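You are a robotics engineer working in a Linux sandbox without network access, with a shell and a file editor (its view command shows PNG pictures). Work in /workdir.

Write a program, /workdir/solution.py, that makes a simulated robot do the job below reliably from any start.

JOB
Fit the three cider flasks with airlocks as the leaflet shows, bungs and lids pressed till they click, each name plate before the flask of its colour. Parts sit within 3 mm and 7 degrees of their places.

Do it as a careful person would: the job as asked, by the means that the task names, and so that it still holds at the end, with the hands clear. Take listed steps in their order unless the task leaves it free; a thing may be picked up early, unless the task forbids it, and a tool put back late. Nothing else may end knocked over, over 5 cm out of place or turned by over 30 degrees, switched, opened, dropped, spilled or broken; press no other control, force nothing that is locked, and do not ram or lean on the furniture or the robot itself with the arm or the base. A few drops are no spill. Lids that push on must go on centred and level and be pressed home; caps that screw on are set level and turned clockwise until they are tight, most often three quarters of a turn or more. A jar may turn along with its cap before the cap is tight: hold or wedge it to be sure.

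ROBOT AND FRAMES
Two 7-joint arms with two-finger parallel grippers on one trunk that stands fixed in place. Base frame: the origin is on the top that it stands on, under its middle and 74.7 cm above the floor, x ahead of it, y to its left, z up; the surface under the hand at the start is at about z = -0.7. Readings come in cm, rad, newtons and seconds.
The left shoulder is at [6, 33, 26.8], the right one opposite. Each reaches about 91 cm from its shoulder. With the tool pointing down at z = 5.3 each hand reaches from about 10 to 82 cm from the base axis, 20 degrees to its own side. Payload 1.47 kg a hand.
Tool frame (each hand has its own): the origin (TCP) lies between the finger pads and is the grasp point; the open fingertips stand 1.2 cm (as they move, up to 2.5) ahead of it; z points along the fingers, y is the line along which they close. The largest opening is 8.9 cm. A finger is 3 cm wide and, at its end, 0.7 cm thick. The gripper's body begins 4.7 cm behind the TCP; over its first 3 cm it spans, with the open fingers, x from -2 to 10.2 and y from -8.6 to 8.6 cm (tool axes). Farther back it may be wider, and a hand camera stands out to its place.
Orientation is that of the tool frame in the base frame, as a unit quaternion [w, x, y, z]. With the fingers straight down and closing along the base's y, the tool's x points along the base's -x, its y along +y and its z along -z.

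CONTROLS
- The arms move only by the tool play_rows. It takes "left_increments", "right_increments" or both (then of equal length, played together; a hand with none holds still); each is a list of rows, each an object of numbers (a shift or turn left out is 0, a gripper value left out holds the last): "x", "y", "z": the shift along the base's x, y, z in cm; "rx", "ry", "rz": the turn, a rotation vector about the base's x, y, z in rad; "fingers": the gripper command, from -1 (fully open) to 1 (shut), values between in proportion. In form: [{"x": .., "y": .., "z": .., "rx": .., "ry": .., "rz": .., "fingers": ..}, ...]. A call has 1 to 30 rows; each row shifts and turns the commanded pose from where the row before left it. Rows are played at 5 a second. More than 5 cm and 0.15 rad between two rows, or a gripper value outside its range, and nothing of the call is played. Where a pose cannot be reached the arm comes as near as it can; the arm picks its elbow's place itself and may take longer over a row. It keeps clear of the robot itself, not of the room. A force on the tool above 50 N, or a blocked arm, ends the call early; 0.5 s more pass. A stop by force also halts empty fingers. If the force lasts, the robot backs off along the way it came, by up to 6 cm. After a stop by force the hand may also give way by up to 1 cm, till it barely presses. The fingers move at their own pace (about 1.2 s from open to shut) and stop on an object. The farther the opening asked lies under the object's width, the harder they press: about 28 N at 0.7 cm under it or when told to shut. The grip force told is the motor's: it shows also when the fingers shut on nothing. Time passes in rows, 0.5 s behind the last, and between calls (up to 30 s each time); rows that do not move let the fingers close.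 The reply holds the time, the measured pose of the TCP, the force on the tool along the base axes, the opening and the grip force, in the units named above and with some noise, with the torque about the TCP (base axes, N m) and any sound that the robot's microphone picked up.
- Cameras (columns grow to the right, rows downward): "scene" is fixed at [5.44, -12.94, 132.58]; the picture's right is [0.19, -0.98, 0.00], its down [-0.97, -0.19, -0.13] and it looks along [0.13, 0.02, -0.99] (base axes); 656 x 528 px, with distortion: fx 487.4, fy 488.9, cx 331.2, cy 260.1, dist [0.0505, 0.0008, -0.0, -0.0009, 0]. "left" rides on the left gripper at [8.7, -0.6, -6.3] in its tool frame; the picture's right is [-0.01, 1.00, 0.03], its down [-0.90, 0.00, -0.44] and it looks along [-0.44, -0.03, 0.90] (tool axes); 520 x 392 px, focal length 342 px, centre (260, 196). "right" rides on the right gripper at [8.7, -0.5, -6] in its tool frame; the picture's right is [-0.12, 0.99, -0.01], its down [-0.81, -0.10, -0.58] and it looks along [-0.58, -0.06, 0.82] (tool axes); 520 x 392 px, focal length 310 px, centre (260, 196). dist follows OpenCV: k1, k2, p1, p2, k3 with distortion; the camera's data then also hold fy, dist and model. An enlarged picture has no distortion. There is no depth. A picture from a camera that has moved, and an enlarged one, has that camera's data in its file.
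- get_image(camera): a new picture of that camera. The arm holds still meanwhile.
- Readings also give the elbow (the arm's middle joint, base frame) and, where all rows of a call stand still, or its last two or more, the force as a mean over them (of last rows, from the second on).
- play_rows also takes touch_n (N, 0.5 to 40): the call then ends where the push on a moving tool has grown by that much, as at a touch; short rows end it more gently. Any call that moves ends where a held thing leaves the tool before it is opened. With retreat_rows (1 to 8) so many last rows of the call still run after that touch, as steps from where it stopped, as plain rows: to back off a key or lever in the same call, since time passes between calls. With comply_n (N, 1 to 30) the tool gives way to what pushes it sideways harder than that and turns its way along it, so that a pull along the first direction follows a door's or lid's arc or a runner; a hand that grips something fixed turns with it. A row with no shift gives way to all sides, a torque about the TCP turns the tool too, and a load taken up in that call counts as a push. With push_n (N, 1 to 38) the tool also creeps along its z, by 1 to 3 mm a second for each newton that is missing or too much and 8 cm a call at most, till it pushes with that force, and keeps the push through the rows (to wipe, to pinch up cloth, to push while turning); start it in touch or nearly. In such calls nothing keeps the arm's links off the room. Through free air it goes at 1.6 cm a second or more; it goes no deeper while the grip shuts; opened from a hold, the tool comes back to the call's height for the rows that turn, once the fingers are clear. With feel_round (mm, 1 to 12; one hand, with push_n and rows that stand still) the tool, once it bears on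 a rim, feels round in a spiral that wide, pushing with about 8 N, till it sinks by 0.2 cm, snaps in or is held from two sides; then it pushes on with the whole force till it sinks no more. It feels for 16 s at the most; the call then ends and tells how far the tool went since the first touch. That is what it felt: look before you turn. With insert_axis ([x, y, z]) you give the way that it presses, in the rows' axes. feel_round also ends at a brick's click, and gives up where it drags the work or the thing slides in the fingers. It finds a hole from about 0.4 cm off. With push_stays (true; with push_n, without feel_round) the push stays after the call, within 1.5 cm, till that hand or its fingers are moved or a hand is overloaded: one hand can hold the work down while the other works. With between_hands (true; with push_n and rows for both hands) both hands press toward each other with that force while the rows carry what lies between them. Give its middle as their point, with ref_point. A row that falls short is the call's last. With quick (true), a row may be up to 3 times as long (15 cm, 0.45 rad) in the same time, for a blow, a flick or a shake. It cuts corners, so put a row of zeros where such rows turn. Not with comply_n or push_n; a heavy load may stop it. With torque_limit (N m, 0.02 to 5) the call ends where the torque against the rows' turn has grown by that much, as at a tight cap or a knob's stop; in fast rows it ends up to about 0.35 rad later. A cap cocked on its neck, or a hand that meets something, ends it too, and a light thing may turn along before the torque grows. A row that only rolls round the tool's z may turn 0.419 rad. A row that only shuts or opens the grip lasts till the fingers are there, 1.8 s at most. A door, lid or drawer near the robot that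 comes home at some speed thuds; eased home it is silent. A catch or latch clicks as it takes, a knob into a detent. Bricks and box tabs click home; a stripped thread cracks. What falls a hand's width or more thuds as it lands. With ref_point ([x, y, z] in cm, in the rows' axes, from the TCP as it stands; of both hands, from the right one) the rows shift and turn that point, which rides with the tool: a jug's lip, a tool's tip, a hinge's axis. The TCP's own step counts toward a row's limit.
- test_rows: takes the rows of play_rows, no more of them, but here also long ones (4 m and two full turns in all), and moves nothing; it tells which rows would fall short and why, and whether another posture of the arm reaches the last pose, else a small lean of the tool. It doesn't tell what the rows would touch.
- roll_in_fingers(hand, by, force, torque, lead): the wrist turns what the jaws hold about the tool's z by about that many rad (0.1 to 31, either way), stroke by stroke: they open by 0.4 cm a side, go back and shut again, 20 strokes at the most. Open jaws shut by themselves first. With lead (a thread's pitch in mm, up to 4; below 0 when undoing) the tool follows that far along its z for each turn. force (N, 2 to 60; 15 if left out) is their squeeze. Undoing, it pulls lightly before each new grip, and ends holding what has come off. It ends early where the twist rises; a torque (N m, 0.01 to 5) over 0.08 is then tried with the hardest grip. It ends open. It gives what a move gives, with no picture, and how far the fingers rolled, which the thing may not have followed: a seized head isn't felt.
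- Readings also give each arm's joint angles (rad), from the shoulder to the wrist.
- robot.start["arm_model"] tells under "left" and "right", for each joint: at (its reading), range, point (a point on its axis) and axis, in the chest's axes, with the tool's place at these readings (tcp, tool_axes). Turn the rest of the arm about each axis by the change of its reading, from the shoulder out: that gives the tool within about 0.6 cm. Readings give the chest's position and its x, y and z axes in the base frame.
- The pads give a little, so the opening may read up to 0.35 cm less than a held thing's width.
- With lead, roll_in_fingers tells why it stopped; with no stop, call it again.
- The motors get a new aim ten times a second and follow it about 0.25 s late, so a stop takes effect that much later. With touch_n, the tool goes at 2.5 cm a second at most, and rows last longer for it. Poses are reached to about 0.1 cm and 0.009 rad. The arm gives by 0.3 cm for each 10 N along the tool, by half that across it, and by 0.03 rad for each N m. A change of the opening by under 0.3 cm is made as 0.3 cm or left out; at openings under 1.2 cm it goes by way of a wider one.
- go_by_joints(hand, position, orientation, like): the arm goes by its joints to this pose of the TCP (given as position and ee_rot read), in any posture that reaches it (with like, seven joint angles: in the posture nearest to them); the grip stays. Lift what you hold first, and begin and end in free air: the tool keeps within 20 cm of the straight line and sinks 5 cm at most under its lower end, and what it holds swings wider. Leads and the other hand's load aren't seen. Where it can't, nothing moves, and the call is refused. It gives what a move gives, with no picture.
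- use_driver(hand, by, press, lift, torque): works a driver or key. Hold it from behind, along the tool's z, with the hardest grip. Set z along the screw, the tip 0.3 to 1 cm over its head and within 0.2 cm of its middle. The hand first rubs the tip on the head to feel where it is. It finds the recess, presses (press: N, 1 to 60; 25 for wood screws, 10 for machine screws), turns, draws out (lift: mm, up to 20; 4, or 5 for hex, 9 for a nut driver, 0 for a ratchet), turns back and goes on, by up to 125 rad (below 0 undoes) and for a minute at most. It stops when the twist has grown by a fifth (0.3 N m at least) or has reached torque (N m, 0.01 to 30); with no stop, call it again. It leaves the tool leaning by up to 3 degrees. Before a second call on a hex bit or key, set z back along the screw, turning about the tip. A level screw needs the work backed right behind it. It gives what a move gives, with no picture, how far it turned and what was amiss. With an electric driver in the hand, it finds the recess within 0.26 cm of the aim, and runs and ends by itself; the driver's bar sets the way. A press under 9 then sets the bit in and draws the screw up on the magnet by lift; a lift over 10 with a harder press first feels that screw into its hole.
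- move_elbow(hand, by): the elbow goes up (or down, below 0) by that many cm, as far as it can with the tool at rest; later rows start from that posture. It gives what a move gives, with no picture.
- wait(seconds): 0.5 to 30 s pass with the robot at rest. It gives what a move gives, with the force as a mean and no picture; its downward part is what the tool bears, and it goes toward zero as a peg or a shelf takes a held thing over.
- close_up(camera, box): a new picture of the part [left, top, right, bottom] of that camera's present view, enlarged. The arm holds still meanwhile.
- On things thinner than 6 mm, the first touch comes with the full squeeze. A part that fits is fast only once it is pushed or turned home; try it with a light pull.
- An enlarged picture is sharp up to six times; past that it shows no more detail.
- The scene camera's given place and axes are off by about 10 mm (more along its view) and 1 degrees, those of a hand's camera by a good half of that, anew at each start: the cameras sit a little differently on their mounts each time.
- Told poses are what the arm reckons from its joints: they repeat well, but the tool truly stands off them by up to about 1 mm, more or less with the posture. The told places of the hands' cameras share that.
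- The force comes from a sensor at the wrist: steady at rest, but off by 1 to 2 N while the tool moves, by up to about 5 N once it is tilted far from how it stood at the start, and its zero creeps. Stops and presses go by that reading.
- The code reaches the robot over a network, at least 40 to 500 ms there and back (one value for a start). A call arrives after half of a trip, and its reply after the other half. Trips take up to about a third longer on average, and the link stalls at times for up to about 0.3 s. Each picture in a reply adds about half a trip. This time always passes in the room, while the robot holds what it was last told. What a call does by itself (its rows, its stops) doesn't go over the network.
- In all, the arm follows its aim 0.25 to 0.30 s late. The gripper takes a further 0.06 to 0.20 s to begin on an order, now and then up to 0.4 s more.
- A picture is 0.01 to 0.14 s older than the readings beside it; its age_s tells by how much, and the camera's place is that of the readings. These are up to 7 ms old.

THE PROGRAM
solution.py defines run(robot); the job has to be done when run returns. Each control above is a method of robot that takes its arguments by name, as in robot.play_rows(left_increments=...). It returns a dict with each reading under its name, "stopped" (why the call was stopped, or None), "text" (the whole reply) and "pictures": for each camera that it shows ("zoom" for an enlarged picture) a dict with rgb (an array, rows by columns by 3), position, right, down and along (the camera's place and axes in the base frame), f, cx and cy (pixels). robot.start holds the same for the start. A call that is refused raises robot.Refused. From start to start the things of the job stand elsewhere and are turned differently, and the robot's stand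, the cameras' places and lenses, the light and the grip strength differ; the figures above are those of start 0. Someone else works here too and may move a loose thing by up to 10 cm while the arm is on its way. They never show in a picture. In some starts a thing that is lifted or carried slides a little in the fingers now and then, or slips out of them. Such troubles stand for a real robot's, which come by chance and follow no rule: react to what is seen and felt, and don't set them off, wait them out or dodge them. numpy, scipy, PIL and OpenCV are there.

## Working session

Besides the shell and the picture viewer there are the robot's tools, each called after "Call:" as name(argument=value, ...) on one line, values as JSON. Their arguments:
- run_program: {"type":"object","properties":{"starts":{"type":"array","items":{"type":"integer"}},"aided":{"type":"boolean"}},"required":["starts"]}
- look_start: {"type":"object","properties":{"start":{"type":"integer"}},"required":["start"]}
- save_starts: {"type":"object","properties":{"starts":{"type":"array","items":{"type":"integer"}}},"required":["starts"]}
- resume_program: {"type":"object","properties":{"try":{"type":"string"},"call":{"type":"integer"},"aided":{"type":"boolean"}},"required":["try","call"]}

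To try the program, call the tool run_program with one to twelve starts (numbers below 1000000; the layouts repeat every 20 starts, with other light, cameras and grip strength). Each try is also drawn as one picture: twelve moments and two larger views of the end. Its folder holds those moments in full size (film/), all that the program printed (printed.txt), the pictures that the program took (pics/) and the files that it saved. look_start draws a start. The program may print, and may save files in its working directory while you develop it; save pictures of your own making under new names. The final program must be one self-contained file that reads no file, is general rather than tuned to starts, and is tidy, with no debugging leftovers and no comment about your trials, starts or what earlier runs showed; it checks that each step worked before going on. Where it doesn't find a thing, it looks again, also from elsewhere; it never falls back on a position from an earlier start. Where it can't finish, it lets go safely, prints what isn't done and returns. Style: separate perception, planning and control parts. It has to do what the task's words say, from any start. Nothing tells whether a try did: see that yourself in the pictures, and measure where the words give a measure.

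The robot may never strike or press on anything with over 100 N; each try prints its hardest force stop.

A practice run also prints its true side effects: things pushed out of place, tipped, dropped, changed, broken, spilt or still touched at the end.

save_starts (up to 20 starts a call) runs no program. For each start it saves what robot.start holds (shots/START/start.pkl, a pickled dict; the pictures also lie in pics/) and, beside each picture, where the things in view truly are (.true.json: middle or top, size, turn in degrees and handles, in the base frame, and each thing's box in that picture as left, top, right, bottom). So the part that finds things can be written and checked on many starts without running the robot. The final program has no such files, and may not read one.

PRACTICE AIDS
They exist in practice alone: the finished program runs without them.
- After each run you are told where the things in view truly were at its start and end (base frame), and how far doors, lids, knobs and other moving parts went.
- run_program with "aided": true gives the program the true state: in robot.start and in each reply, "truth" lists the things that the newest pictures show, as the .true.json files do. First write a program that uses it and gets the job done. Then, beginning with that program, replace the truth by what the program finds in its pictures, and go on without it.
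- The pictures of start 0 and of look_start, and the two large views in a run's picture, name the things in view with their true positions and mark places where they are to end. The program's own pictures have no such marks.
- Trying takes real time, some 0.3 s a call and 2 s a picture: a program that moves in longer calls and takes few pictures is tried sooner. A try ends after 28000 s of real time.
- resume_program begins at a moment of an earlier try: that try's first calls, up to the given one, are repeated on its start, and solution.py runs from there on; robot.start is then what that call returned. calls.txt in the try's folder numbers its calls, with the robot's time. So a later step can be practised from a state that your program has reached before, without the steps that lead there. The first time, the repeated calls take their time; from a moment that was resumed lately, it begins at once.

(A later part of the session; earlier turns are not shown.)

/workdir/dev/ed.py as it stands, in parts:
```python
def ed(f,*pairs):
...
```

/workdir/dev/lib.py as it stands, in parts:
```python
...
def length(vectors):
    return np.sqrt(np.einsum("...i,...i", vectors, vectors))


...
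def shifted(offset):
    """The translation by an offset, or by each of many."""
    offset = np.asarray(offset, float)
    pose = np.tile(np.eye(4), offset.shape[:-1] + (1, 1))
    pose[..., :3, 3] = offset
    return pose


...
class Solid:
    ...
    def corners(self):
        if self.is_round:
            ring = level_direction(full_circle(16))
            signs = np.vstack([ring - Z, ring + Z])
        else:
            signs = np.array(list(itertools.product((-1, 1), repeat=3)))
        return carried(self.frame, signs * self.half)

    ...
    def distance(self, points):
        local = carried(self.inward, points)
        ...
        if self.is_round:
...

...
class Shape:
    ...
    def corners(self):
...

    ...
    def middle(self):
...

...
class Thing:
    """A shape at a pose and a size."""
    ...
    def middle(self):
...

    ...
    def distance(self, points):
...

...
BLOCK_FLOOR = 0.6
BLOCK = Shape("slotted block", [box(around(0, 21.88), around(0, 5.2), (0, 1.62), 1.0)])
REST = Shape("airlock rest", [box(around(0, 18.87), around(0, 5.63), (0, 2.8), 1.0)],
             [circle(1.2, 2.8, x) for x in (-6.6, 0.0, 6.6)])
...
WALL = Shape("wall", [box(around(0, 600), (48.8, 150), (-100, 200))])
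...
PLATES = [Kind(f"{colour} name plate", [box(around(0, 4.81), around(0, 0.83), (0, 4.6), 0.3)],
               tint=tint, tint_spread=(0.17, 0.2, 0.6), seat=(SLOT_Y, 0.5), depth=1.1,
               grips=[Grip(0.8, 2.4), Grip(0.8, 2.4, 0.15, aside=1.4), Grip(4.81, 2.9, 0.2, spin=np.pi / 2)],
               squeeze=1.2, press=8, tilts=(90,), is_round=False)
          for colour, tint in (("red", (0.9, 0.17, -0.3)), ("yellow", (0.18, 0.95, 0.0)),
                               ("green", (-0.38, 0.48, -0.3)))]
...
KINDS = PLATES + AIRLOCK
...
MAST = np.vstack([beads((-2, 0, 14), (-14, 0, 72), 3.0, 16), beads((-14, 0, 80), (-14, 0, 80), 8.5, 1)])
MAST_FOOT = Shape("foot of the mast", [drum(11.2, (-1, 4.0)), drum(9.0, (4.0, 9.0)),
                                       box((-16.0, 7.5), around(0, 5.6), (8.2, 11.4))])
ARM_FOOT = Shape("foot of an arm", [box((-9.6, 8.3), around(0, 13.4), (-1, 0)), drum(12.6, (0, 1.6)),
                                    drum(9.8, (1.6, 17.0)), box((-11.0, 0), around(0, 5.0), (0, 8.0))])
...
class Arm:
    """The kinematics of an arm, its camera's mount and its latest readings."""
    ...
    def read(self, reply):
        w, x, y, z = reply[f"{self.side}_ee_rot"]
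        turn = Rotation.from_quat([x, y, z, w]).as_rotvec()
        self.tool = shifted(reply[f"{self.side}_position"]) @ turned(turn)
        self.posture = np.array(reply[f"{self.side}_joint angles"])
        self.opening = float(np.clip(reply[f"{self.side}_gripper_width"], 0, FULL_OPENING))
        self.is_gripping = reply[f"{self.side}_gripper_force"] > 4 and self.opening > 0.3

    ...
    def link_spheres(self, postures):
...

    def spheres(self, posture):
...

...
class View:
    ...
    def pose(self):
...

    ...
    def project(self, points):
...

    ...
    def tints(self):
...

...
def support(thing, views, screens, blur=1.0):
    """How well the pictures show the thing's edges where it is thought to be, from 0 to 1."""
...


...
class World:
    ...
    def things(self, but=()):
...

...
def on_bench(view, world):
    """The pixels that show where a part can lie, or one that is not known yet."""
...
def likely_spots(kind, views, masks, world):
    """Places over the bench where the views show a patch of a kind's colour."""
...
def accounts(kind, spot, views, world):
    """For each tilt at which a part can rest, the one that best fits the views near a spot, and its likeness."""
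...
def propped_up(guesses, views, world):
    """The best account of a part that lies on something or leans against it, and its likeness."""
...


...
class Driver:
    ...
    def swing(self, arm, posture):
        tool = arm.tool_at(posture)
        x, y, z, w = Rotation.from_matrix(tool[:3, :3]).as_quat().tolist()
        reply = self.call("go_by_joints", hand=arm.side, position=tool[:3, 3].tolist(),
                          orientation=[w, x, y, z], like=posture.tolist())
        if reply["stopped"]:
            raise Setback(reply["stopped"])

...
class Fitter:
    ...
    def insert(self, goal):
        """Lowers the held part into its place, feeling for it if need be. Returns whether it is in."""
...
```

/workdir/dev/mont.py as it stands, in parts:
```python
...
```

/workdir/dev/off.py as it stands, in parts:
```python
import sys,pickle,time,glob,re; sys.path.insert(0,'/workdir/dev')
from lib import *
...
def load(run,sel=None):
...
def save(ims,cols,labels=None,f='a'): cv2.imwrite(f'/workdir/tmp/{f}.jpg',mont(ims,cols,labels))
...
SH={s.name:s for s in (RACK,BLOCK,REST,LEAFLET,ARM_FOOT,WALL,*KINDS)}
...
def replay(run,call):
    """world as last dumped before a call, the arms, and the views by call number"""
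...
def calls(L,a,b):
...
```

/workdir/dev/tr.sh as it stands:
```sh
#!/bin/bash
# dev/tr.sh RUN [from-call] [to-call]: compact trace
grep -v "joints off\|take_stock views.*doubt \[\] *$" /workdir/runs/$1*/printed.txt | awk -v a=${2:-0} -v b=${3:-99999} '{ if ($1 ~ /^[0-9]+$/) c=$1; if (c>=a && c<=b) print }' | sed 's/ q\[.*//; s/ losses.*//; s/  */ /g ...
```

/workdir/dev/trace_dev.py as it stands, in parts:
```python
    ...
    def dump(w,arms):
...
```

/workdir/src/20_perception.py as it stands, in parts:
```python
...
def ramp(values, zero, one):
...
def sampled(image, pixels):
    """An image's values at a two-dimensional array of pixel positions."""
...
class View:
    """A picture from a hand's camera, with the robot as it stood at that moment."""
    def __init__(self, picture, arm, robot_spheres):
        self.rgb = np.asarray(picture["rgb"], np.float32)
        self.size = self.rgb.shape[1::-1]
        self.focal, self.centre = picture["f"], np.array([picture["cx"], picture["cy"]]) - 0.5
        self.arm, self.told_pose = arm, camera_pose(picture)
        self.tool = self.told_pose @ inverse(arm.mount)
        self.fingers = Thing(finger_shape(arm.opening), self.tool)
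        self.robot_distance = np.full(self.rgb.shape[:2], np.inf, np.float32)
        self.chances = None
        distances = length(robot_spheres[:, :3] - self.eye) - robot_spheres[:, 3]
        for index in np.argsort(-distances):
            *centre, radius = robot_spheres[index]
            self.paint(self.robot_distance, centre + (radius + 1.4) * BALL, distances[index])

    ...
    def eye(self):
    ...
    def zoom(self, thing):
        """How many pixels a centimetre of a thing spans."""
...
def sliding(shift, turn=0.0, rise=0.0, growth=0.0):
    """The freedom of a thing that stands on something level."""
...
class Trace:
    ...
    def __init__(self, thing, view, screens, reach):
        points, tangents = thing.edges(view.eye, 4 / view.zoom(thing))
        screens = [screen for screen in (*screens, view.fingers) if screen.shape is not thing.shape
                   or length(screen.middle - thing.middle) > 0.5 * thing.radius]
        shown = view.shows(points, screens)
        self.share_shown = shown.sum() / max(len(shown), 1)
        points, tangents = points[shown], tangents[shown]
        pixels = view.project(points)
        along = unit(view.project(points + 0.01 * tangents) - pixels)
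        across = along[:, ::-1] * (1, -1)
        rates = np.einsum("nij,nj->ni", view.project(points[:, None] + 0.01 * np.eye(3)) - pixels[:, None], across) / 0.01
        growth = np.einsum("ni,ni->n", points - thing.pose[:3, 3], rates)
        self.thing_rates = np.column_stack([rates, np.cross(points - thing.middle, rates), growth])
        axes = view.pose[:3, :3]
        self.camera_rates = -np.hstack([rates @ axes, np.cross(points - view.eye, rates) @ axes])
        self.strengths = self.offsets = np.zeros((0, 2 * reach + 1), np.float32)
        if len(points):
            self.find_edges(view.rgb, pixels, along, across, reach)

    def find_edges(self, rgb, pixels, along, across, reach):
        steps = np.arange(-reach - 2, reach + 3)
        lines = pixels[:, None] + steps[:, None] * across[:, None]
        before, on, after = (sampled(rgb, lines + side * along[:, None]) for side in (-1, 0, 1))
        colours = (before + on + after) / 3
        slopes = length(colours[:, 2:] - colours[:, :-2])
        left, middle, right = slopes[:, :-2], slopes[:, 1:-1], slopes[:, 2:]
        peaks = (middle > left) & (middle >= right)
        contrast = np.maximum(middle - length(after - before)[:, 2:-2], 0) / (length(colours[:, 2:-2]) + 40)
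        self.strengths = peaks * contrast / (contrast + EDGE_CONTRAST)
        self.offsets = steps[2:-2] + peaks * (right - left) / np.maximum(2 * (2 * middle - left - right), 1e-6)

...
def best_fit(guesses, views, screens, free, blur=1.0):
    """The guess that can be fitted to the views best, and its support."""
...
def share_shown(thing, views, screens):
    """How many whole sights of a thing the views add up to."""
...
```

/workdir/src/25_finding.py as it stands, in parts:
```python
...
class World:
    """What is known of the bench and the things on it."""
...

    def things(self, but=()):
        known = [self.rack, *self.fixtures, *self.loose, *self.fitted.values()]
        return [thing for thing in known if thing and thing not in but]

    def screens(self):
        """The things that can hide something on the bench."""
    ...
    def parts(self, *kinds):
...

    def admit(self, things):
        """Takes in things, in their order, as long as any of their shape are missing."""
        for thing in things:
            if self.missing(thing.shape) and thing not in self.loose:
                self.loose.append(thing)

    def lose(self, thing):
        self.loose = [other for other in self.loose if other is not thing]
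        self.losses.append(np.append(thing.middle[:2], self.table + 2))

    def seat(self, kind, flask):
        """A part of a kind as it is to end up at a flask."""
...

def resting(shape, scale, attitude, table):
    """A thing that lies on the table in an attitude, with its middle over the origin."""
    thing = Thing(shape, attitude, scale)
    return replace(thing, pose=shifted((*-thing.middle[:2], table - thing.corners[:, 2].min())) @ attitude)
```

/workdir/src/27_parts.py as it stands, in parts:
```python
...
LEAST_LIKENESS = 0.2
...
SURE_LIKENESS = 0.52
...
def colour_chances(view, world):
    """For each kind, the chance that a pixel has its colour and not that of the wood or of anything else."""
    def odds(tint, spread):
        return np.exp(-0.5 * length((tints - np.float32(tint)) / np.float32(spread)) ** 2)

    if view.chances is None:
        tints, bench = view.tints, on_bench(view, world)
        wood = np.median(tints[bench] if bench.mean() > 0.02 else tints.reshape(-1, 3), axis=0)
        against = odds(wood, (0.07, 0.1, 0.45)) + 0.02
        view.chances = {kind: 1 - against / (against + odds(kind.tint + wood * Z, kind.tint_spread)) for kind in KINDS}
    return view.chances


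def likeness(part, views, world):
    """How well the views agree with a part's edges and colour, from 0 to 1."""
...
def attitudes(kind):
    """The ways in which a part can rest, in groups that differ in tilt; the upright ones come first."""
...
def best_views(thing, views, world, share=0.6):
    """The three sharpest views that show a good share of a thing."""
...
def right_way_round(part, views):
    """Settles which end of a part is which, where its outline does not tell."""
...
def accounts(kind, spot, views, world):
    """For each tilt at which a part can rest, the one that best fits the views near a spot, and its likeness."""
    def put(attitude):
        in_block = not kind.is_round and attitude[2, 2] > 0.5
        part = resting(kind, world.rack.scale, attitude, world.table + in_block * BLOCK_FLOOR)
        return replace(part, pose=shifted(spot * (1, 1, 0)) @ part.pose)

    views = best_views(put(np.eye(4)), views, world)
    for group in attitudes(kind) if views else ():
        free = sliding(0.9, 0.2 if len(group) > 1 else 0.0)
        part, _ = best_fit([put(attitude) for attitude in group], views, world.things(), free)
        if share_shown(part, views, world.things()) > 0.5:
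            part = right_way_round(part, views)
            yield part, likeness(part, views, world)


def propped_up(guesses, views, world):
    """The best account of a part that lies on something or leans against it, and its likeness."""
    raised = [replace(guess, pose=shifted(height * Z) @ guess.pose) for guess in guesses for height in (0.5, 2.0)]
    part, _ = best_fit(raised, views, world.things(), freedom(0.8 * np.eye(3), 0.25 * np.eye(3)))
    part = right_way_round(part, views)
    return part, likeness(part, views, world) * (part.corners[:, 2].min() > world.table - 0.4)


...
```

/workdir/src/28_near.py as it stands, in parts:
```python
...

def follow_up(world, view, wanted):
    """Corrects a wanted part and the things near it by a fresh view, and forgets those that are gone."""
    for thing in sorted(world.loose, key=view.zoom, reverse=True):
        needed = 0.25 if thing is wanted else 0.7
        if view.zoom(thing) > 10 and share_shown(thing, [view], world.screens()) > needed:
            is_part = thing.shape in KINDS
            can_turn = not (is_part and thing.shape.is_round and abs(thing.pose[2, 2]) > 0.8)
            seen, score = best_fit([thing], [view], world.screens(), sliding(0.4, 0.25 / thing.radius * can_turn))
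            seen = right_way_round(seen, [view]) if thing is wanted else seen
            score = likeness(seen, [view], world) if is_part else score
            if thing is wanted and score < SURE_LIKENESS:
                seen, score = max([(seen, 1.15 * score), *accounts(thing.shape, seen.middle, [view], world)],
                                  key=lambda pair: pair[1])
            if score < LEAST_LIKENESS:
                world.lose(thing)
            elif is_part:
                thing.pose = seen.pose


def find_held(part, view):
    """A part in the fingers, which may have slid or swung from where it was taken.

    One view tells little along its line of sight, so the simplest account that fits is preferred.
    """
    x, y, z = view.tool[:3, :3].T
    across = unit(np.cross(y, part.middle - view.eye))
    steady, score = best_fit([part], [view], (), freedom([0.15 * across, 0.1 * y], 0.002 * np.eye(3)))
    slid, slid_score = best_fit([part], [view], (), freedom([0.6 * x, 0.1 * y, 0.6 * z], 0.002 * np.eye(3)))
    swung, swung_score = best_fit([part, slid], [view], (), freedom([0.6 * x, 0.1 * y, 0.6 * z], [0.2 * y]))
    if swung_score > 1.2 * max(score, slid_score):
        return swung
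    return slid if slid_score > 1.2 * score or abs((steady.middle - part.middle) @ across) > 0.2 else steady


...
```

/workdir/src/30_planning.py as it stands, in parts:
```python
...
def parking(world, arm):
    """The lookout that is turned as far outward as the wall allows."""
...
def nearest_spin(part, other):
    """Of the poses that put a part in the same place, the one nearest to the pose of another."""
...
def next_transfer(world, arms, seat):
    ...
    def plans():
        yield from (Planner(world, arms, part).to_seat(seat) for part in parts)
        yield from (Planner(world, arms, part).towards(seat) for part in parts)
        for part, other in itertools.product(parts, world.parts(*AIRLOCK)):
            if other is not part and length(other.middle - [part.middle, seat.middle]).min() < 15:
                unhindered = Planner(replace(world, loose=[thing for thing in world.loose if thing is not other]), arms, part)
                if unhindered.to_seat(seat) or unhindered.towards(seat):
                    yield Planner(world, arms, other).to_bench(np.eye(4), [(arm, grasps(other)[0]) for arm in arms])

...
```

```bash
cd /workdir && cat > tmp/t6.py <<'E'
import sys; sys.path.insert(0,'/workdir/dev')
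from off import *
L=pickle.load(open('runs/021_start98/log.pkl','rb'))
last=None
seen=set()
for l in L['log']:
    for t in l['truth'] or []:
        k=(t['name'],tuple(np.round(t['centre'])),t['tilt']//5)
        if k not in seen and ('cup' in t['name'] or 'lid' in t['name'] or 'plate' in t['name']): print(l['tag'],t['name'],t['centre'],t['tilt'],t['yaw'])
        seen.add(k)
calls(L,881,892); calls(L,1091,1097)
for i in range(1091,1097):
    n,k,r=L['calls'][i-1]
    if n=='go_by_joints': print(i,np.round(k['like'],2),r[k['hand']+'_joint angles'],r['text'][:200].replace('\n',' | '))
calls(L,682,690); calls(L,747,754)
E
python tmp/t6.py; grep "joints off" runs/021_start98/printed.txt | awk '$4>1080 && $4<1100'
```

```text
c826 airlock cup [47.9, -5.1, 3.4] 0 129.0
c826 airlock cup [37.8, 8.0, 3.4] 0 -32.0
c826 airlock cup [40.9, 36.2, 1.7] 90 31.0
c826 green name plate [30.3, -35.9, 2.4] 0 98.0
c826 airlock lid [59.5, -55.1, 0.8] 180 -101.0
c826 airlock lid [65.5, -21.0, 1.8] 107 134.0
c826 airlock lid [54.5, -7.9, 0.8] 0 29.0
c878 yellow name plate [31.2, -53.0, 1.6] 90 22.0
c878 airlock cup [38.2, -22.4, 23.4] 0 -20.0
c880 airlock cup [38.1, -22.7, 23.2] 0 -20.0
c900 airlock cup [13.5, -75.2, 58.1] 41 180.0
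c912 red name plate [27.0, -11.9, 2.4] 0 -83.0
c912 airlock cup [36.5, -10.4, 23.5] 1 -53.0
c931 airlock cup [36.4, -10.6, 19.5] 0 -53.0
c931 airlock cup [50.1, -3.8, 10.9] 24 -73.0
c934 airlock cup [60.3, 0.7, 32.3] 32 -79.0
c936 airlock cup [43.7, 6.6, 32.9] 38 -22.0
c941 airlock cup [13.6, -75.0, 58.8] 41 180.0
c946 airlock cup [21.7, -6.6, 32.8] 41 18.0
c948 airlock cup [55.3, -44.4, 33.6] 62 -103.0
c952 airlock cup [13.4, -75.0, 58.8] 41 179.0
c959 airlock cup [9.1, -99.5, 33.5] 44 153.0
c961 airlock cup [82.7, -60.8, 39.7] 59 -78.0
c963 airlock cup [21.0, -75.6, 35.7] 49 156.0
c965 airlock cup [36.1, -62.5, 32.0] 30 -178.0
c986 airlock cup [71.1, -79.1, 36.7] 61 -144.0
c988 airlock cup [9.0, -99.4, 33.5] 44 153.0
c990 airlock cup [14.8, -64.0, 36.8] 49 -63.0
c992 airlock cup [49.7, -76.1, 33.8] 49 -173.0
c998 airlock cup [44.6, -48.9, 35.1] 51 28.0
c1000 airlock cup [78.1, -20.4, 33.6] 62 -83.0
c1010 airlock cup [57.3, -3.8, 36.1] 50 -49.0
c1020 airlock cup [16.4, 20.4, 33.6] 46 -33.0
c1044 airlock cup [46.9, -0.8, 7.6] 84 -129.0
c1050 airlock cup [49.6, -7.2, 10.9] 23 -148.0
c1053 airlock cup [60.4, 0.4, 32.3] 31 -79.0
c1055 airlock cup [43.8, 6.3, 32.9] 37 -22.0
c1066 airlock cup [24.4, -35.2, 33.5] 45 124.0
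c1068 airlock cup [70.7, -0.2, 33.6] 46 -69.0
c1070 airlock cup [18.7, -32.1, 34.5] 65 151.0
c1072 airlock cup [69.6, -4.7, 36.6] 56 -86.0
c1074 airlock cup [72.2, -77.2, 33.3] 65 -137.0
c1076 airlock cup [61.1, -65.6, 36.5] 60 -139.0
c1078 airlock cup [55.2, -67.1, 33.5] 28 -167.0
c1086 airlock cup [1.2, -103.3, 31.1] 35 153.0
c1090 airlock cup [13.5, -74.9, 58.7] 39 179.0
c1096 airlock cup [50.3, -8.9, 36.6] 51 -98.0
c1100 airlock cup [40.4, 1.4, 1.7] 90 46.0
c1100 airlock cup [41.3, -57.4, 1.7] 90 -120.0
c1100 airlock lid [61.8, -5.7, 0.8] 0 13.0
881 play r 1 [-0.02  0.03  0.01] {} t 1890.3 [38.16, -22.19, 25.88] F [-0.2, -0.2, 0.0] w 3.84 17.0  
882 play r 19 [-0.    0.04 -4.68] {'touch_n': 4.0} t 1893.8 [38.1, -22.15, 23.21] F [-0.1, 0.7, -0.4] w 3.84 17.6 stopped in row 13 (right hand): the force on the tool changed by as much as was asked; the 
883 play r 10 [ 0.06 -0.   -2.29] {'touch_n': 8.0} t 1896.1 [38.18, -22.11, 22.15] F [-0.7, 0.7, 0.9] w 3.84 17.3 stopped in row 7 (right hand): the force on the tool changed by as much as was asked; the  
884 play r 2 [0 0 0] {} t 1897.6 [38.25, -22.2, 22.15] F [-0.4, 0.0, 0.5] w 4.77 0.1  
885 play r 5 [0.   0.   4.74] {} t 1899.5 [38.15, -22.23, 26.96] F [-0.2, -0.1, 0.3] w 4.77 0.1  
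886 play r 2 [0 0 0] {} t 1901.1 [38.15, -22.23, 26.94] F [-0.4, -0.4, 0.1] w 2.75 0.0  
887 play r 1 [-0.01 -0.44 -0.05] {} t 1902.2 [38.16, -22.62, 26.84] F [-0.5, -0.1, 0.3] w 2.75 0.0  
888 play r 8 [-0.02 -0.05 -1.93] {'touch_n': 4.0} t 1904.4 [38.22, -22.65, 25.92] F [-0.5, 0.0, 1.4] w 2.75 0.0 stopped in row 7 (right hand): the force on the tool changed by as much as was asked; the  
889 play r 10 [-0.08 -0.02 -2.48] {'touch_n': 25} t 1907.0 [38.2, -22.64, 25.44] F [-0.5, -0.2, 0.8] w 2.72 0.0 stopped in row 9 (right hand): the force on the tool changed by as much as was asked; the  
890 play r 1 [-0.04  0.02  1.4 ] {} t 1908.1 [38.11, -22.58, 26.78] F [-0.3, -0.2, 0.1] w 2.75 0.1  
891 play r 1 [0.04 0.35 0.18] {} t 1909.3 [38.17, -22.27, 26.99] F [-0.4, -0.2, 0.3] w 2.75 0.1  
892 play r 2 [0.38 3.22 3.93] {} t 1910.6 [38.56, -19.0, 31.0] F [-0.5, -0.2, 0.7] w 2.75 0.2  
1091 go_b l 0 [0 0 0] {} t 2632.8 [55.7, 43.62, 34.58] F [-0.3, -0.7, -0.9] w 2.75 0.1  
1092 get_image 
1093 go_b l 0 [0 0 0] {} t 2646.5 [12.97, 72.16, 63.07] F [-0.4, -0.5, -0.7] w 2.75 0.1  
1094 go_b r 0 [0 0 0] {} t 2649.5 [47.32, -51.42, 52.86] F [-0.4, -0.3, -0.1] w 5.57 0.0  
1095 go_b r 0 [0 0 0] {} t 2652.4 [45.95, -9.45, 39.57] F [-0.2, -0.3, -0.1] w 5.57 0.1  
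1096 get_image 
1097 play r 2 [0 0 0] {} t 2666.1 [45.89, -9.37, 39.54] F [-0.3, 0.0, 0.0] w 3.71 0.1  thud
1091 [-0.8  -0.18  0.58  1.97  0.    1.    1.14] [-0.773, -0.178, 0.559, 1.97, -0.007, 1.002, 1.14] t: 2632.8 | left_position: [55.7, 43.62, 34.58] | left_ee_rot: [0.025, 0.771, 0.614, 0.165] | left_force: [-0.3, -0.7, -0.9] | left_wrist_torque: [0.14, -0.07, -0.01] | left_gripper_width: 2.75 | left_gripper_for
1093 [-1.4 -0.1  0.   1.   0.   1.9  0. ] [-1.304, -0.098, -0.077, 1.0, -0.014, 1.901, 0.007] t: 2646.5 | left_position: [12.97, 72.16, 63.07] | left_ee_rot: [-0.109, 0.756, 0.632, 0.129] | left_force: [-0.4, -0.5, -0.7] | left_wrist_torque: [0.11, -0.05, -0.03] | left_gripper_width: 2.75 | left_gripper_f
1094 [-0.61 -0.27  0.17  1.57  0.    1.43  0.27] [-0.613, -0.262, 0.171, 1.569, 0.005, 1.436, 0.265] t: 2649.5 | left_position: [13.01, 72.14, 63.06] | left_ee_rot: [-0.109, 0.756, 0.632, 0.129] | left_force: [-0.5, -0.5, -0.7] | left_wrist_torque: [0.12, -0.05, -0.04] | left_gripper_width: 2.75 | left_gripper_f
1095 [ 0.25 -0.43  0.27  2.15  0.    0.92  0.54] [0.239, -0.429, 0.284, 2.147, 0.002, 0.922, 0.543] t: 2652.4 | left_position: [13.01, 72.14, 63.06] | left_ee_rot: [-0.109, 0.756, 0.632, 0.129] | left_force: [-0.4, -0.5, -0.7] | left_wrist_torque: [0.12, -0.04, -0.03] | left_gripper_width: 2.75 | left_gripper_f
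682 play r 1 [ 0.04 -0.17 -0.01] {} t 1502.2 [30.63, -38.11, 7.54] F [-0.5, 0.0, 0.0] w 0.77 28.4  
683 play r 13 [-0.03  0.07 -3.09] {'touch_n': 4.0} t 1504.8 [30.64, -38.09, 6.03] F [-0.6, 0.0, 0.0] w 0.77 28.3 stopped in row 9 (right hand): the force on the tool changed by as much as was asked; the  
684 play r 8 [-0.04  0.05 -1.86] {'touch_n': 8.0} t 1506.9 [30.64, -38.02, 5.21] F [-0.4, -0.3, 0.9] w 0.77 28.0 stopped in row 6 (right hand): the force on the tool changed by as much as was asked; the  
685 play r 2 [0 0 0] {} t 1508.4 [30.63, -38.01, 5.21] F [-0.2, 0.1, 0.2] w 1.47 0.0  
686 play r 4 [0.   0.   3.27] {} t 1510.2 [30.6, -38.01, 8.45] F [-0.4, 0.0, -0.1] w 1.47 0.1  
687 play r 2 [0 0 0] {} t 1511.9 [30.61, -38.01, 8.45] F [-0.4, 0.0, 0.0] w 0.0 23.0  
688 play r 1 [-0.2   1.51  0.03] {} t 1513.1 [30.42, -36.49, 8.58] F [-0.5, -0.2, 0.2] w 0.0 22.6  
689 play r 9 [-0.01 -0.01 -2.08] {'touch_n': 4.0} t 1514.9 [30.47, -36.49, 7.83] F [-0.2, 0.0, 0.7] w 0.0 21.8 stopped in row 5 (right hand): the force on the tool changed by as much as was asked; the  
690 play r 7 [-0.06 -0.01 -1.61] {'touch_n': 8} t 1516.3 [30.47, -36.53, 7.84] F [-0.3, -0.4, 1.3] w 0.0 22.7 stopped in row 3 (right hand): the force on the tool changed by as much as was asked; the  
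747 play l 1 [-0.03  0.04 -0.1 ] {} t 1620.4 [29.94, -33.74, 8.19] F [0.3, -0.7, -0.7] w 0.77 28.4  
748 play l 13 [ 0.02 -0.05 -3.13] {'touch_n': 4.0} t 1624.0 [29.98, -33.83, 5.73] F [0.2, -1.0, 0.1] w 0.77 27.8 stopped in row 13 (left hand): the force on the tool changed by as much as was asked; the  
749 play l 2 [0 0 0] {} t 1625.7 [29.93, -33.72, 5.74] F [0.3, -0.7, -0.8] w 1.47 0.0  
750 play l 3 [0.   0.   2.73] {} t 1627.2 [29.97, -33.77, 8.46] F [0.3, -0.7, -0.6] w 1.47 0.1  
751 play l 2 [0 0 0] {} t 1628.9 [29.96, -33.77, 8.44] F [0.3, -0.8, -0.6] w 0.0 22.7  
752 play l 1 [ 0.27 -1.46  0.03] {} t 1630.0 [30.2, -35.21, 8.49] F [0.3, -0.9, -0.8] w 0.0 22.9  
753 play l 8 [ 0.03 -0.02 -2.  ] {'touch_n': 4.0} t 1632.3 [30.22, -35.28, 7.37] F [0.2, -1.3, 0.0] w 0.0 21.6 stopped in row 8 (left hand): the force on the tool changed by as much as was asked; the c 
754 play l 5 [ 0.01  0.05 -1.16] {'touch_n': 8} t 1634.2 [30.24, -35.29, 7.37] F [0.1, -0.5, 0.0] w 0.0 22.6 stopped in row 5 (left hand): the force on the tool changed by as much as was asked; the c 
  # joints off 1088 left [-0.96  0.08  0.45  1.3  -0.01  1.44 -0.08] [-0.83  0.09  0.31  1.29  0.    1.45 -0.09] None
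```

```bash
cd /workdir; cat > tmp/t7.py <<'E'
import sys; sys.path.insert(0,'/workdir/dev')
from off import *
L=pickle.load(open('runs/021_start98/log.pkl','rb'))
P={int(l['tag'][1:]):l['pic']['rgb'][...,::-1] for l in L['log']}
cs=[931,460,468,470,551,553,659,662,669]
save([cv2.resize(P[c],None,fx=.8,fy=.8,interpolation=cv2.INTER_AREA) for c in cs],3,cs)
E
python tmp/t7.py
```

```text
(no output)
```

View /workdir/tmp/a.jpg

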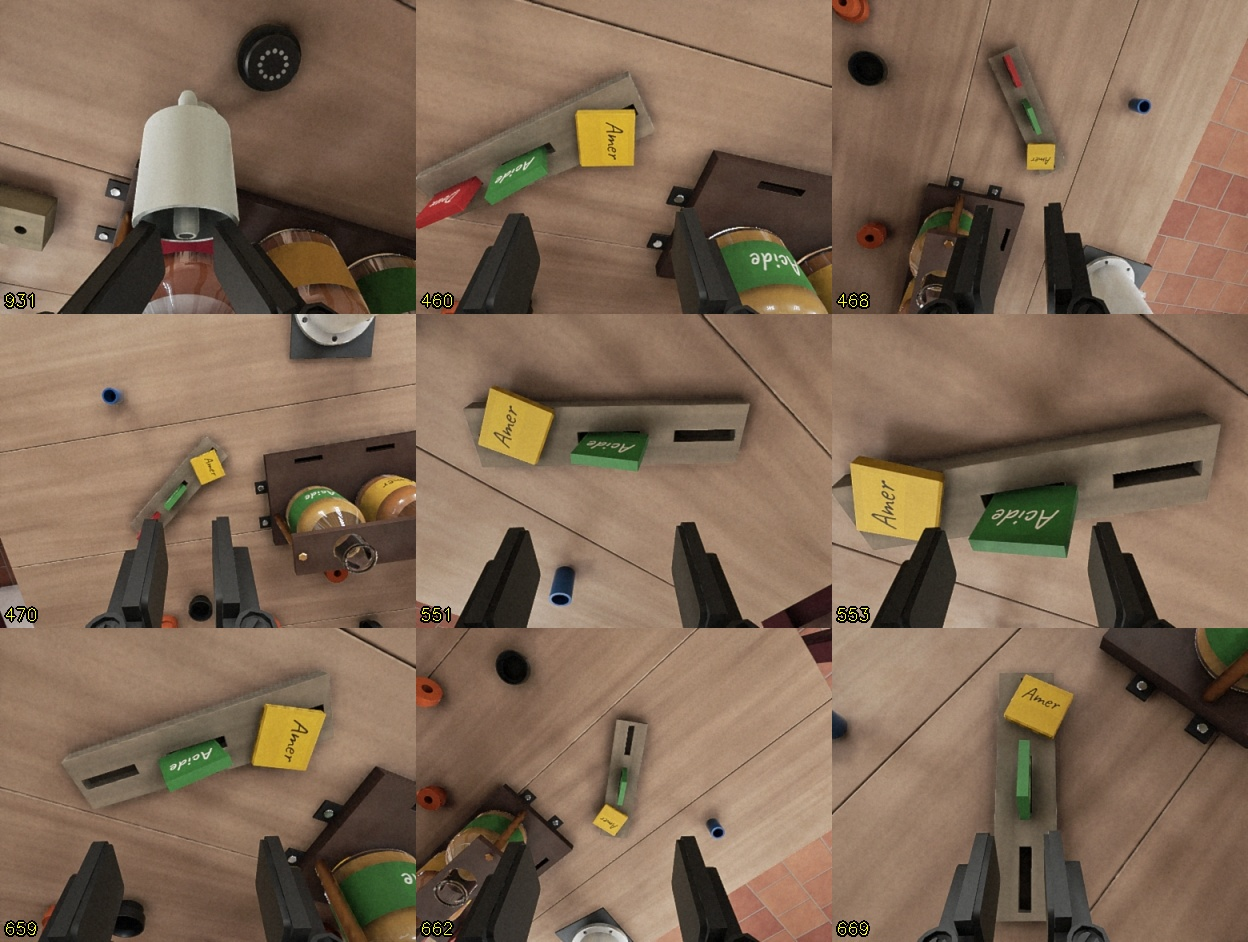

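```bash
cd /workdir && cat > tmp/t8.py <<'E'
import sys; sys.path.insert(0,'/workdir/dev')
from off import *
import off
def tl(p): return int(round(np.degrees(np.arccos(p.pose[2,2].clip(-1,1)))))
L=pickle.load(open('runs/021_start98/log.pkl','rb')); idx={int(l['tag'][1:]):i for i,l in enumerate(L['log'])}; del L
cs=[397,460,465,468,470,551,553,659,662,664,669,1204,1206]
_l=off.load; off.load=lambda r:_l(r,[idx[c] for c in cs])
w,A,V,L=replay('021',461); del L
w.loose=[t for t in w.loose if t.shape not in PLATES[1:]]; w.losses=[np.array([31.5,-53.2,1.5])]
pickle.dump((V,),open('tmp/v21.pkl','wb'))
k=PLATES[1]
for cs in ([468,470],[662,664],[397,468,470],[460],[551]):
    vs=[V[c] for c in cs]; S=likely_spots(k,vs,[on_bench(v,w) for v in vs],w); print(cs,np.array(S)[:2].round(1).tolist())
    for v in vs:
        u=v.project(np.array([31.9,-53,2.0])).astype(int); print('   ',np.median(v.tints[u[1]-6:u[1]+7,u[0]-6:u[0]+7],axis=(0,1)),np.median(v.chances[k][u[1]-6:u[1]+7,u[0]-6:u[0]+7]),np.median(v.tints,axis=(0,1)))
    acc=list(accounts(k,np.array([31.2,-53,2]),vs,w)); print('   ',[(tl(p),float(round(l,2))) for p,l in acc])
    p,l=propped_up([p for p,_ in acc],vs,w); print('   ',p.middle,tl(p),l,support(p,vs,w.things()))
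k=PLATES[2]
for cs in ([468,470],[662,664],[551],[553],[659],[669]):
    vs=[V[c] for c in cs]; acc=list(accounts(k,np.array([35.6,-58.5,2]),vs,w)); p,l=propped_up([p for p,_ in acc],vs,w)
    print(cs,[(tl(p),float(round(l,2))) for p,l in acc],p.middle,tl(p),round(l,2))
E
python tmp/t8.py
```

```text
[468, 470] [[31.5, -53.0, 2.3]]
    [0.19 0.93 4.88] 0.9799446 [0.2  0.18 4.81]
    [0.2  1.12 4.88] 0.97205406 [0.19 0.18 4.9 ]
    [(0, 0.27)]
    [ 29.44 -53.7    5.89] 12 0.3150603293844675 0.40537749228155545
[662, 664] [[31.5, -53.0, 2.3]]
    [0.18 0.88 4.96] 0.9787262 [0.19 0.18 4.87]
    [0.2  1.07 4.93] 0.9764913 [0.2  0.18 4.91]
    [(0, 0.26), (90, 0.36)]
    [ 31.14 -52.96   1.82] 101 0.6883410884884625 0.7045284494852252
[397, 468, 470] [[31.5, -53.0, 2.3]]
    [0.18 0.88 4.93] 0.9788161 [0.19 0.18 4.83]
    [0.19 0.93 4.88] 0.9799446 [0.2  0.18 4.81]
    [0.2  1.12 4.88] 0.97205406 [0.19 0.18 4.9 ]
    [(0, 0.23), (90, 0.43)]
    [ 31.17 -53.02   1.86] 101 0.6901408464299047 0.7078916018355648
[460] [[31.0, -53.0, 2.3]]
    [0.2  1.18 4.84] 0.96234065 [0.2  0.19 4.78]
    [(0, 0.35)]
    [ 31.55 -52.78   1.97] 10 0.41175504757240294 0.4373671244888272
[551] [[31.5, -53.0, 2.3]]
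    [0.18 0.83 4.93] 0.9765816 [0.18 0.18 4.85]
    [(0, 0.35)]
    [ 31.31 -52.91   1.91] 26 0.4406403738093181 0.46741568490548635
[468, 470] [(0, 0.47)] [ 35.43 -58.5    2.84] 2 0.53
[662, 664] [(0, 0.52)] [ 35.38 -58.38   2.63] 2 0.53
[551] [(0, 0.2)] [ 34.9  -56.43   3.34] 8 0.23
[553] [(0, 0.32)] [ 35.65 -58.74   2.94] 15 0.59
[659] [(0, 0.16)] [ 34.13 -57.68   3.53] 23 0.25
[669] [(0, 0.45)] [ 35.49 -58.58   2.49] 14 0.53
```

```bash
cd /workdir && cat > tmp/e.py <<'E'
import sys; sys.path.insert(0,'/workdir/dev')
from ed import ed
ed('20_perception.py','        self.chances = None\n','        self.chances = {}  # by kind of part, how likely each pixel is to show one\n',
'self.find_edges(view.rgb, pixels, along, across, reach)','self.find_edges(view.rgb, view.chances.get(thing.shape), pixels, along, across, reach)',
'''    def find_edges(self, rgb, pixels, along, across, reach):
''','''    def find_edges(self, rgb, chances, pixels, along, across, reach):
        """Edges count less where the thing's colour is on neither side of them."""
''',
'''        self.offsets = steps[2:-2]''','''        if chances is not None:
            self.strengths *= ramp(cv2.dilate(sampled(chances, lines), np.ones((1, 7), np.uint8)), -0.2, 0.5)[:, 2:-2]
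        self.offsets = steps[2:-2]''')
ed('25_finding.py',('def resting(',None),'''def resting(shape, scale, attitude, floor, spot=(0, 0)):
    """A thing that lies in an attitude on a floor of some height, with its middle over a spot."""
    thing = Thing(shape, attitude, scale)
    x, y = spot[:2] - thing.middle[:2]
    return replace(thing, pose=shifted((x, y, floor - thing.corners[:, 2].min())) @ attitude)


''',
'    def things(','''    def floor_at(self, spot):
        """The height of the bench at a spot, or that of the low thing which stands there."""
        heights = self.table + np.arange(0, 6, 0.1)
        column = spot * (1, 1, 0) + np.outer(heights + 0.05, Z)
        room = np.min([thing.distance(column) for thing in [self.rack, *self.parts(BLOCK, REST)]], axis=0)
        return heights[np.argmax(room > 0)]

    def things(''')
ed('27_parts.py','    if view.chances is None:','    if not view.chances:',
('    def put(attitude):','        if share_shown(part'),'''    size = world.rack.scale
    views = best_views(resting(kind, size, np.eye(4), world.floor_at(spot), spot), views, world)
    for group in attitudes(kind) if views else ():
        in_block = not kind.is_round and group[0, 2, 2] > 0.5
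        floors = {world.table + BLOCK_FLOOR} if in_block else {world.table, world.floor_at(spot)}
        guesses = [resting(kind, size, attitude, floor, spot) for attitude in group for floor in floors]
        part, _ = best_fit(guesses, views, world.things(), sliding(0.9, 0.2 if len(group) > 1 else 0.0))
''',
'for height in (0.5, 2.0)]','for height in (0.2, 1.5)]')
ed('28_near.py',('def follow_up(','def find_held('),'''def second_thoughts(part, like, view, world):
    """A part and its likeness, or another account of it that fits a close view clearly better."""
    rivals = dict(accounts(part.shape, part.middle, [view], world))
    askew, askew_like = propped_up([part, *rivals], [view], world)
    best = max([(part, 1.15 * like), *rivals.items(), (askew, askew_like / 1.15)], key=lambda pair: pair[1])[0]
    return best, likeness(best, [view], world)


def follow_up(world, view, wanted):
    """Corrects a wanted part and the things near it by a fresh view, and forgets those that are gone."""
    colour_chances(view, world)
    for thing in sorted(world.loose, key=view.zoom, reverse=True):
        needed = 0.25 if thing is wanted else 0.7
        if view.zoom(thing) > 10 and share_shown(thing, [view], world.screens()) > needed:
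            is_part = thing.shape in KINDS
            can_turn = not (is_part and thing.shape.is_round and abs(thing.pose[2, 2]) > 0.8)
            seen, score = best_fit([thing], [view], world.screens(), sliding(0.4, 0.25 / thing.radius * can_turn))
            seen = right_way_round(seen, [view]) if thing is wanted else seen
            score = likeness(seen, [view], world) if is_part else score
            if thing is wanted and score < SURE_LIKENESS:
                seen, score = second_thoughts(seen, score, view, world.without(thing))
            if score < LEAST_LIKENESS:
                world.lose(thing)
            elif is_part:
                thing.pose = seen.pose


'''))
ed('25_finding.py','    def admit(','''    def without(self, thing):
        return replace(self, loose=[other for other in self.loose if other is not thing])

    def admit(''','        self.loose = [other for other in self.loose if other is not thing]\n','        self.loose = self.without(thing).loose\n')
ed('30_planning.py','replace(world, loose=[thing for thing in world.loose if thing is not other])','world.without(other)')
E
python tmp/e.py; python dev/build.py; python tmp/t8.py | grep -v "^    \[0\.[0-9 ]* [01]\."
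cat >> dev/off.py <<'E'
def tl(p): return int(round(np.degrees(np.arccos(p.pose[2,2].clip(-1,1)))))
class Run:
    """lazy access to a traced run"""
    def __init__(s,run):
        s.dir=glob.glob(f'/workdir/runs/{run}*')[0]; s.L=L=pickle.load(open(s.dir+'/log.pkl','rb')); s.txt=open(s.dir+'/printed.txt').read()
        s.A={k:Arm(k,L['start']) for k in('left','right')}; s.logs={int(l['tag'][1:]):l for l in L['log']}
    def world(s,call):
        W=s.L['worlds']; D=W[max([k for k in W if k<=call] or [min(W)])]; mk=lambda t:Thing(SH[t[0]],t[1],t[2]); w=World(mk(D['rack'])); w.loose=[mk(t) for t in D['loose']]
        w.fixtures=[Thing(ARM_FOOT,shifted((*a.shoulder[:2],0))) for a in s.A.values()]+[Thing(MAST_FOOT,np.eye(4)),Thing(WALL,w.rack.pose)]
        for n,i in D['fitted']: w.fitted[SH[n],i]=w.seat(SH[n],i)
        for k,a in s.A.items(): a.mount_error=D['mount'][k]
        return w
    def arms(s,call):
        w=s.world(call); st=[c[2] for c in s.L['calls'][:call] if 'left_position' in c[2]][-1]
        for a in s.A.values(): a.parking=parking(w,a); a.read(st)
        return list(s.A.values())
    def view(s,c):
        l=s.logs[c]
        for a in s.A.values(): a.read(l['state'])
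        a=s.A[l['cam']]; o=s.A['left' if l['cam']=='right' else 'right']
        v=View(l['pic'],a,np.vstack([MAST,a.link_spheres(a.posture),o.spheres(o.posture)])); v.truth=l.get('truth'); return v
    def pics(s,cs,cols=3,k=.8): save([cv2.resize(s.logs[c]['pic']['rgb'][...,::-1],None,fx=k,fy=k,interpolation=cv2.INTER_AREA) for c in cs],cols,cs)
    def lines(s,name): return [(int(m[1]),SH[m[2]],np.array(m[3].split(),float),int(m[4])) for m in re.finditer(rf'^ *(\d+) +\d+ {name} (.*?)@\[(.*?)\]/(\d+)',s.txt,re.M)]
E
cat > dev/near_test.py <<'E'
"""re-runs follow_up on the logged close looks"""
from off import *
for run in sys.argv[1:]:
    R=Run(run); key=None; pu=lib.propped_up; last=[0]
    def spy(*a): r=pu(*a); last[0]=r[1]; return r
    lib.propped_up=spy
    for c,kind,spot,t in R.lines('follow_up'):
        k=max([k for k in R.L['worlds'] if k<=c],default=None)
        if k is None: continue
        if k!=key: key=k; w=R.world(c); p=min(w.parts(kind),key=lambda p:length(p.middle-spot)); print(); print(c,kind.name[:6],end=' ')
        if p not in w.loose: continue
        v=R.view(c); old=replace(p); last[0]=0; t0=time.time(); follow_up(w,v,p); d=length(replace(p,pose=nearest_spin(p,old)).corners-old.corners).max()
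        print(f'| t{tl(p)} z{p.middle[2]-old.middle[2]:+.1f} d{d:.2f} l{likeness(p,[v],w):.2f} free{last[0]:.2f} lost{len(w.losses)} {time.time()-t0:.0f}s',end=' ')
    lib.propped_up=pu
E
python dev/near_test.py 021 018
```

```text
2177 lines
[468, 470] [[31.5, -53.0, 2.3]]
    [(0, 0.27)]
    [ 29.44 -53.7    5.89] 12 0.3150603293844675 0.40537749228155545
[662, 664] [[31.5, -53.0, 2.3]]
    [(0, 0.26), (90, 0.36)]
    [ 31.14 -52.96   1.82] 101 0.6883410884884625 0.7045284494852252
[397, 468, 470] [[31.5, -53.0, 2.3]]
    [(0, 0.23), (90, 0.43)]
    [ 31.17 -53.02   1.86] 101 0.6901408464299047 0.7078916018355648
[460] [[31.0, -53.0, 2.3]]
    [(0, 0.35)]
    [ 31.55 -52.78   1.97] 10 0.41175504757240294 0.4373671244888272
[551] [[31.5, -53.0, 2.3]]
    [(0, 0.35)]
    [ 31.31 -52.91   1.91] 26 0.4406403738093181 0.46741568490548635
[468, 470] [(0, 0.47)] [ 35.43 -58.5    2.84] 2 0.53
[662, 664] [(0, 0.52)] [ 35.38 -58.38   2.63] 2 0.53
[551] [(0, 0.2)] [ 34.9  -56.43   3.34] 8 0.23
[553] [(0, 0.32)] [ 35.65 -58.74   2.94] 15 0.59
[659] [(0, 0.16)] [ 34.13 -57.68   3.53] 23 0.25
[669] [(0, 0.45)] [ 35.49 -58.58   2.49] 14 0.53

460 yellow | t0 z+0.0 d1.52 l0.35 free0.00 lost0 0s 
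465 yellow | t0 z+0.0 d0.00 l0.09 free0.00 lost1 0s 
521 red na | t0 z+0.0 d0.28 l0.49 free0.00 lost0 0s | t0 z+0.0 d0.13 l0.49 free0.00 lost0 0s 
551 green  | t0 z+0.0 d0.84 l0.28 free0.00 lost0 0s | t0 z-0.0 d0.70 l0.32 free0.00 lost0 0s 
559 green  | t0 z+0.0 d1.02 l0.28 free0.00 lost0 0s | t0 z+0.0 d0.84 l0.28 free0.00 lost0 0s 
567 green  | t0 z+0.0 d0.84 l0.28 free0.00 lost0 0s | t0 z+0.0 d0.88 l0.28 free0.00 lost0 0s 
575 green  | t0 z+0.0 d0.90 l0.28 free0.00 lost0 0s | t0 z+0.0 d0.92 l0.30 free0.00 lost0 0s 
583 green  | t0 z-0.0 d0.91 l0.28 free0.00 lost0 0s | t0 z+0.0 d0.89 l0.29 free0.00 lost0 0s 
591 green  | t0 z+0.0 d0.91 l0.28 free0.00 lost0 0s | t0 z+0.0 d0.90 l0.29 free0.00 lost0 0s 
614 yellow | t0 z+0.0 d1.57 l0.40 free0.00 lost0 0s 
619 yellow | t0 z+0.0 d0.22 l0.33 free0.00 lost0 0s | t0 z+0.0 d0.93 l0.30 free0.00 lost0 0s 
627 yellow | t0 z+0.0 d0.84 l0.35 free0.00 lost0 0s | t0 z+0.0 d0.83 l0.30 free0.00 lost0 0s 
635 yellow | t0 z+0.0 d0.78 l0.31 free0.00 lost0 0s | t0 z+0.0 d0.77 l0.30 free0.00 lost0 0s 
643 yellow | t0 z+0.0 d0.80 l0.32 free0.00 lost0 0s | t0 z+0.0 d0.81 l0.30 free0.00 lost0 0s 
651 yellow | t0 z+0.0 d0.83 l0.35 free0.00 lost0 0s | t0 z+0.0 d0.84 l0.28 free0.00 lost0 0s 
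659 green  | t0 z+0.0 d0.00 l0.13 free0.00 lost1 0s 
669 green  | t0 z+0.0 d0.22 l0.45 free0.00 lost0 0s | t0 z+0.0 d0.02 l0.55 free0.00 lost0 0s 
702 green  | t0 z+0.0 d0.14 l0.51 free0.00 lost0 0s | t0 z+0.0 d0.22 l0.60 free0.00 lost0 0s 
732 green  | t0 z+0.0 d0.16 l0.60 free0.00 lost0 0s | t0 z+0.0 d0.31 l0.48 free0.00 lost0 0s 
764 bung | t0 z+0.0 d0.09 l0.46 free0.00 lost0 1s | t0 z+0.0 d0.04 l0.44 free0.00 lost0 1s 
788 bung | t65 z+0.0 d0.20 l0.53 free0.00 lost0 0s | t65 z+0.0 d0.43 l0.51 free0.00 lost0 0s 
813 bung | t180 z+0.0 d0.36 l0.35 free0.00 lost0 0s | t180 z+0.0 d0.27 l0.31 free0.00 lost0 0s 
837 bung | t90 z+0.0 d0.41 l0.38 free0.00 lost0 0s | t90 z+0.0 d0.20 l0.40 free0.00 lost0 0s 
865 cup | t90 z+0.0 d0.12 l0.48 free0.00 lost0 0s | t90 z+0.0 d0.06 l0.48 free0.00 lost0 0s 
900 cup | t0 z+0.0 d0.17 l0.63 free0.00 lost0 0s | t0 z+0.0 d0.05 l0.60 free0.00 lost0 0s 
931 cup | t0 z+0.0 d0.00 l0.07 free0.00 lost1 1s 
1038 cup | t90 z-1.8 d7.12 l0.16 free0.00 lost0 1s 
1044 cup | t0 z+1.8 d7.15 l0.27 free0.00 lost0 1s 
1050 cup | t0 z+0.0 d0.00 l0.05 free0.00 lost1 1s 
1100 bell | t0 z+0.0 d0.07 l0.57 free0.00 lost0 0s | t0 z+0.0 d0.10 l0.57 free0.00 lost0 0s 
1128 bell | t0 z+0.0 d0.02 l0.58 free0.00 lost0 0s | t0 z+0.0 d0.10 l0.61 free0.00 lost0 0s 
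1204 bell | t90 z+0.0 d0.33 l0.54 free0.00 lost0 0s | t90 z+0.0 d4.26 l0.51 free0.00 lost0 0s 
1213 bell | t90 z+0.0 d0.08 l0.52 free0.00 lost0 0s | t90 z+0.0 d0.08 l0.53 free0.00 lost0 0s 
1254 bell | t90 z+0.0 d0.14 l0.50 free0.00 lost0 0s | t90 z+0.0 d0.11 l0.55 free0.00 lost0 0s 
30 yellow | t0 z+0.0 d0.10 l0.44 free0.00 lost0 0s 
57 red na | t0 z+0.0 d0.09 l0.49 free0.00 lost0 0s 
85 green  | t0 z+0.0 d0.43 l0.52 free0.00 lost0 0s 
114 bung | t0 z+0.0 d0.05 l0.56 free0.00 lost0 0s 
138 bung | t0 z+0.0 d0.11 l0.55 free0.00 lost0 0s 
153 bung | t0 z+0.0 d0.00 l0.01 free0.00 lost1 1s 
212 bung | t65 z+0.4 d2.87 l0.55 free0.00 lost0 1s 
262 bung | t0 z+0.0 d1.35 l0.57 free0.00 lost0 0s 
267 bung | t0 z+0.0 d0.06 l0.57 free0.00 lost0 0s 
293 bung | t0 z+0.0 d0.01 l0.48 free0.00 lost0 0s 
321 cup | t0 z+0.0 d0.12 l0.41 free0.00 lost0 0s 
349 cup | t0 z+0.0 d0.36 l0.56 free0.00 lost0 0s 
376 cup | t0 z+0.0 d0.08 l0.63 free0.00 lost0 0s 
406 bell | t0 z+0.0 d0.02 l0.50 free0.00 lost0 0s 
429 bell | t0 z+0.0 d0.07 l0.46 free0.00 lost0 0s 
452 bell | t0 z+0.0 d0.10 l0.47 free0.00 lost0 0s 
475 lid | t0 z+0.0 d0.03 l0.54 free0.00 lost0 0s 
495 lid | t180 z+0.0 d5.94 l0.33 free0.00 lost0 0s 
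591 lid | t0 z+0.0 d0.05 l0.48 free0.00 lost0 0s 
615 lid | t0 z+0.0 d0.10 l0.52 free0.00 lost0 0s 
642 lid | t180 z+0.0 d6.04 l0.42 free0.00 lost0 0s 
690 lid | t180 z+0.0 d5.94 l0.43 free0.00 lost0 0s 
738 lid | t180 z+0.0 d6.22 l0.44 free0.00 lost0 0s 
786 lid | t180 z+0.0 d6.13 l0.45 free0.00 lost0 0s   File "/workdir/tmp/e.py", line 65
    '''))
        ^
SyntaxError: unmatched ')'
```

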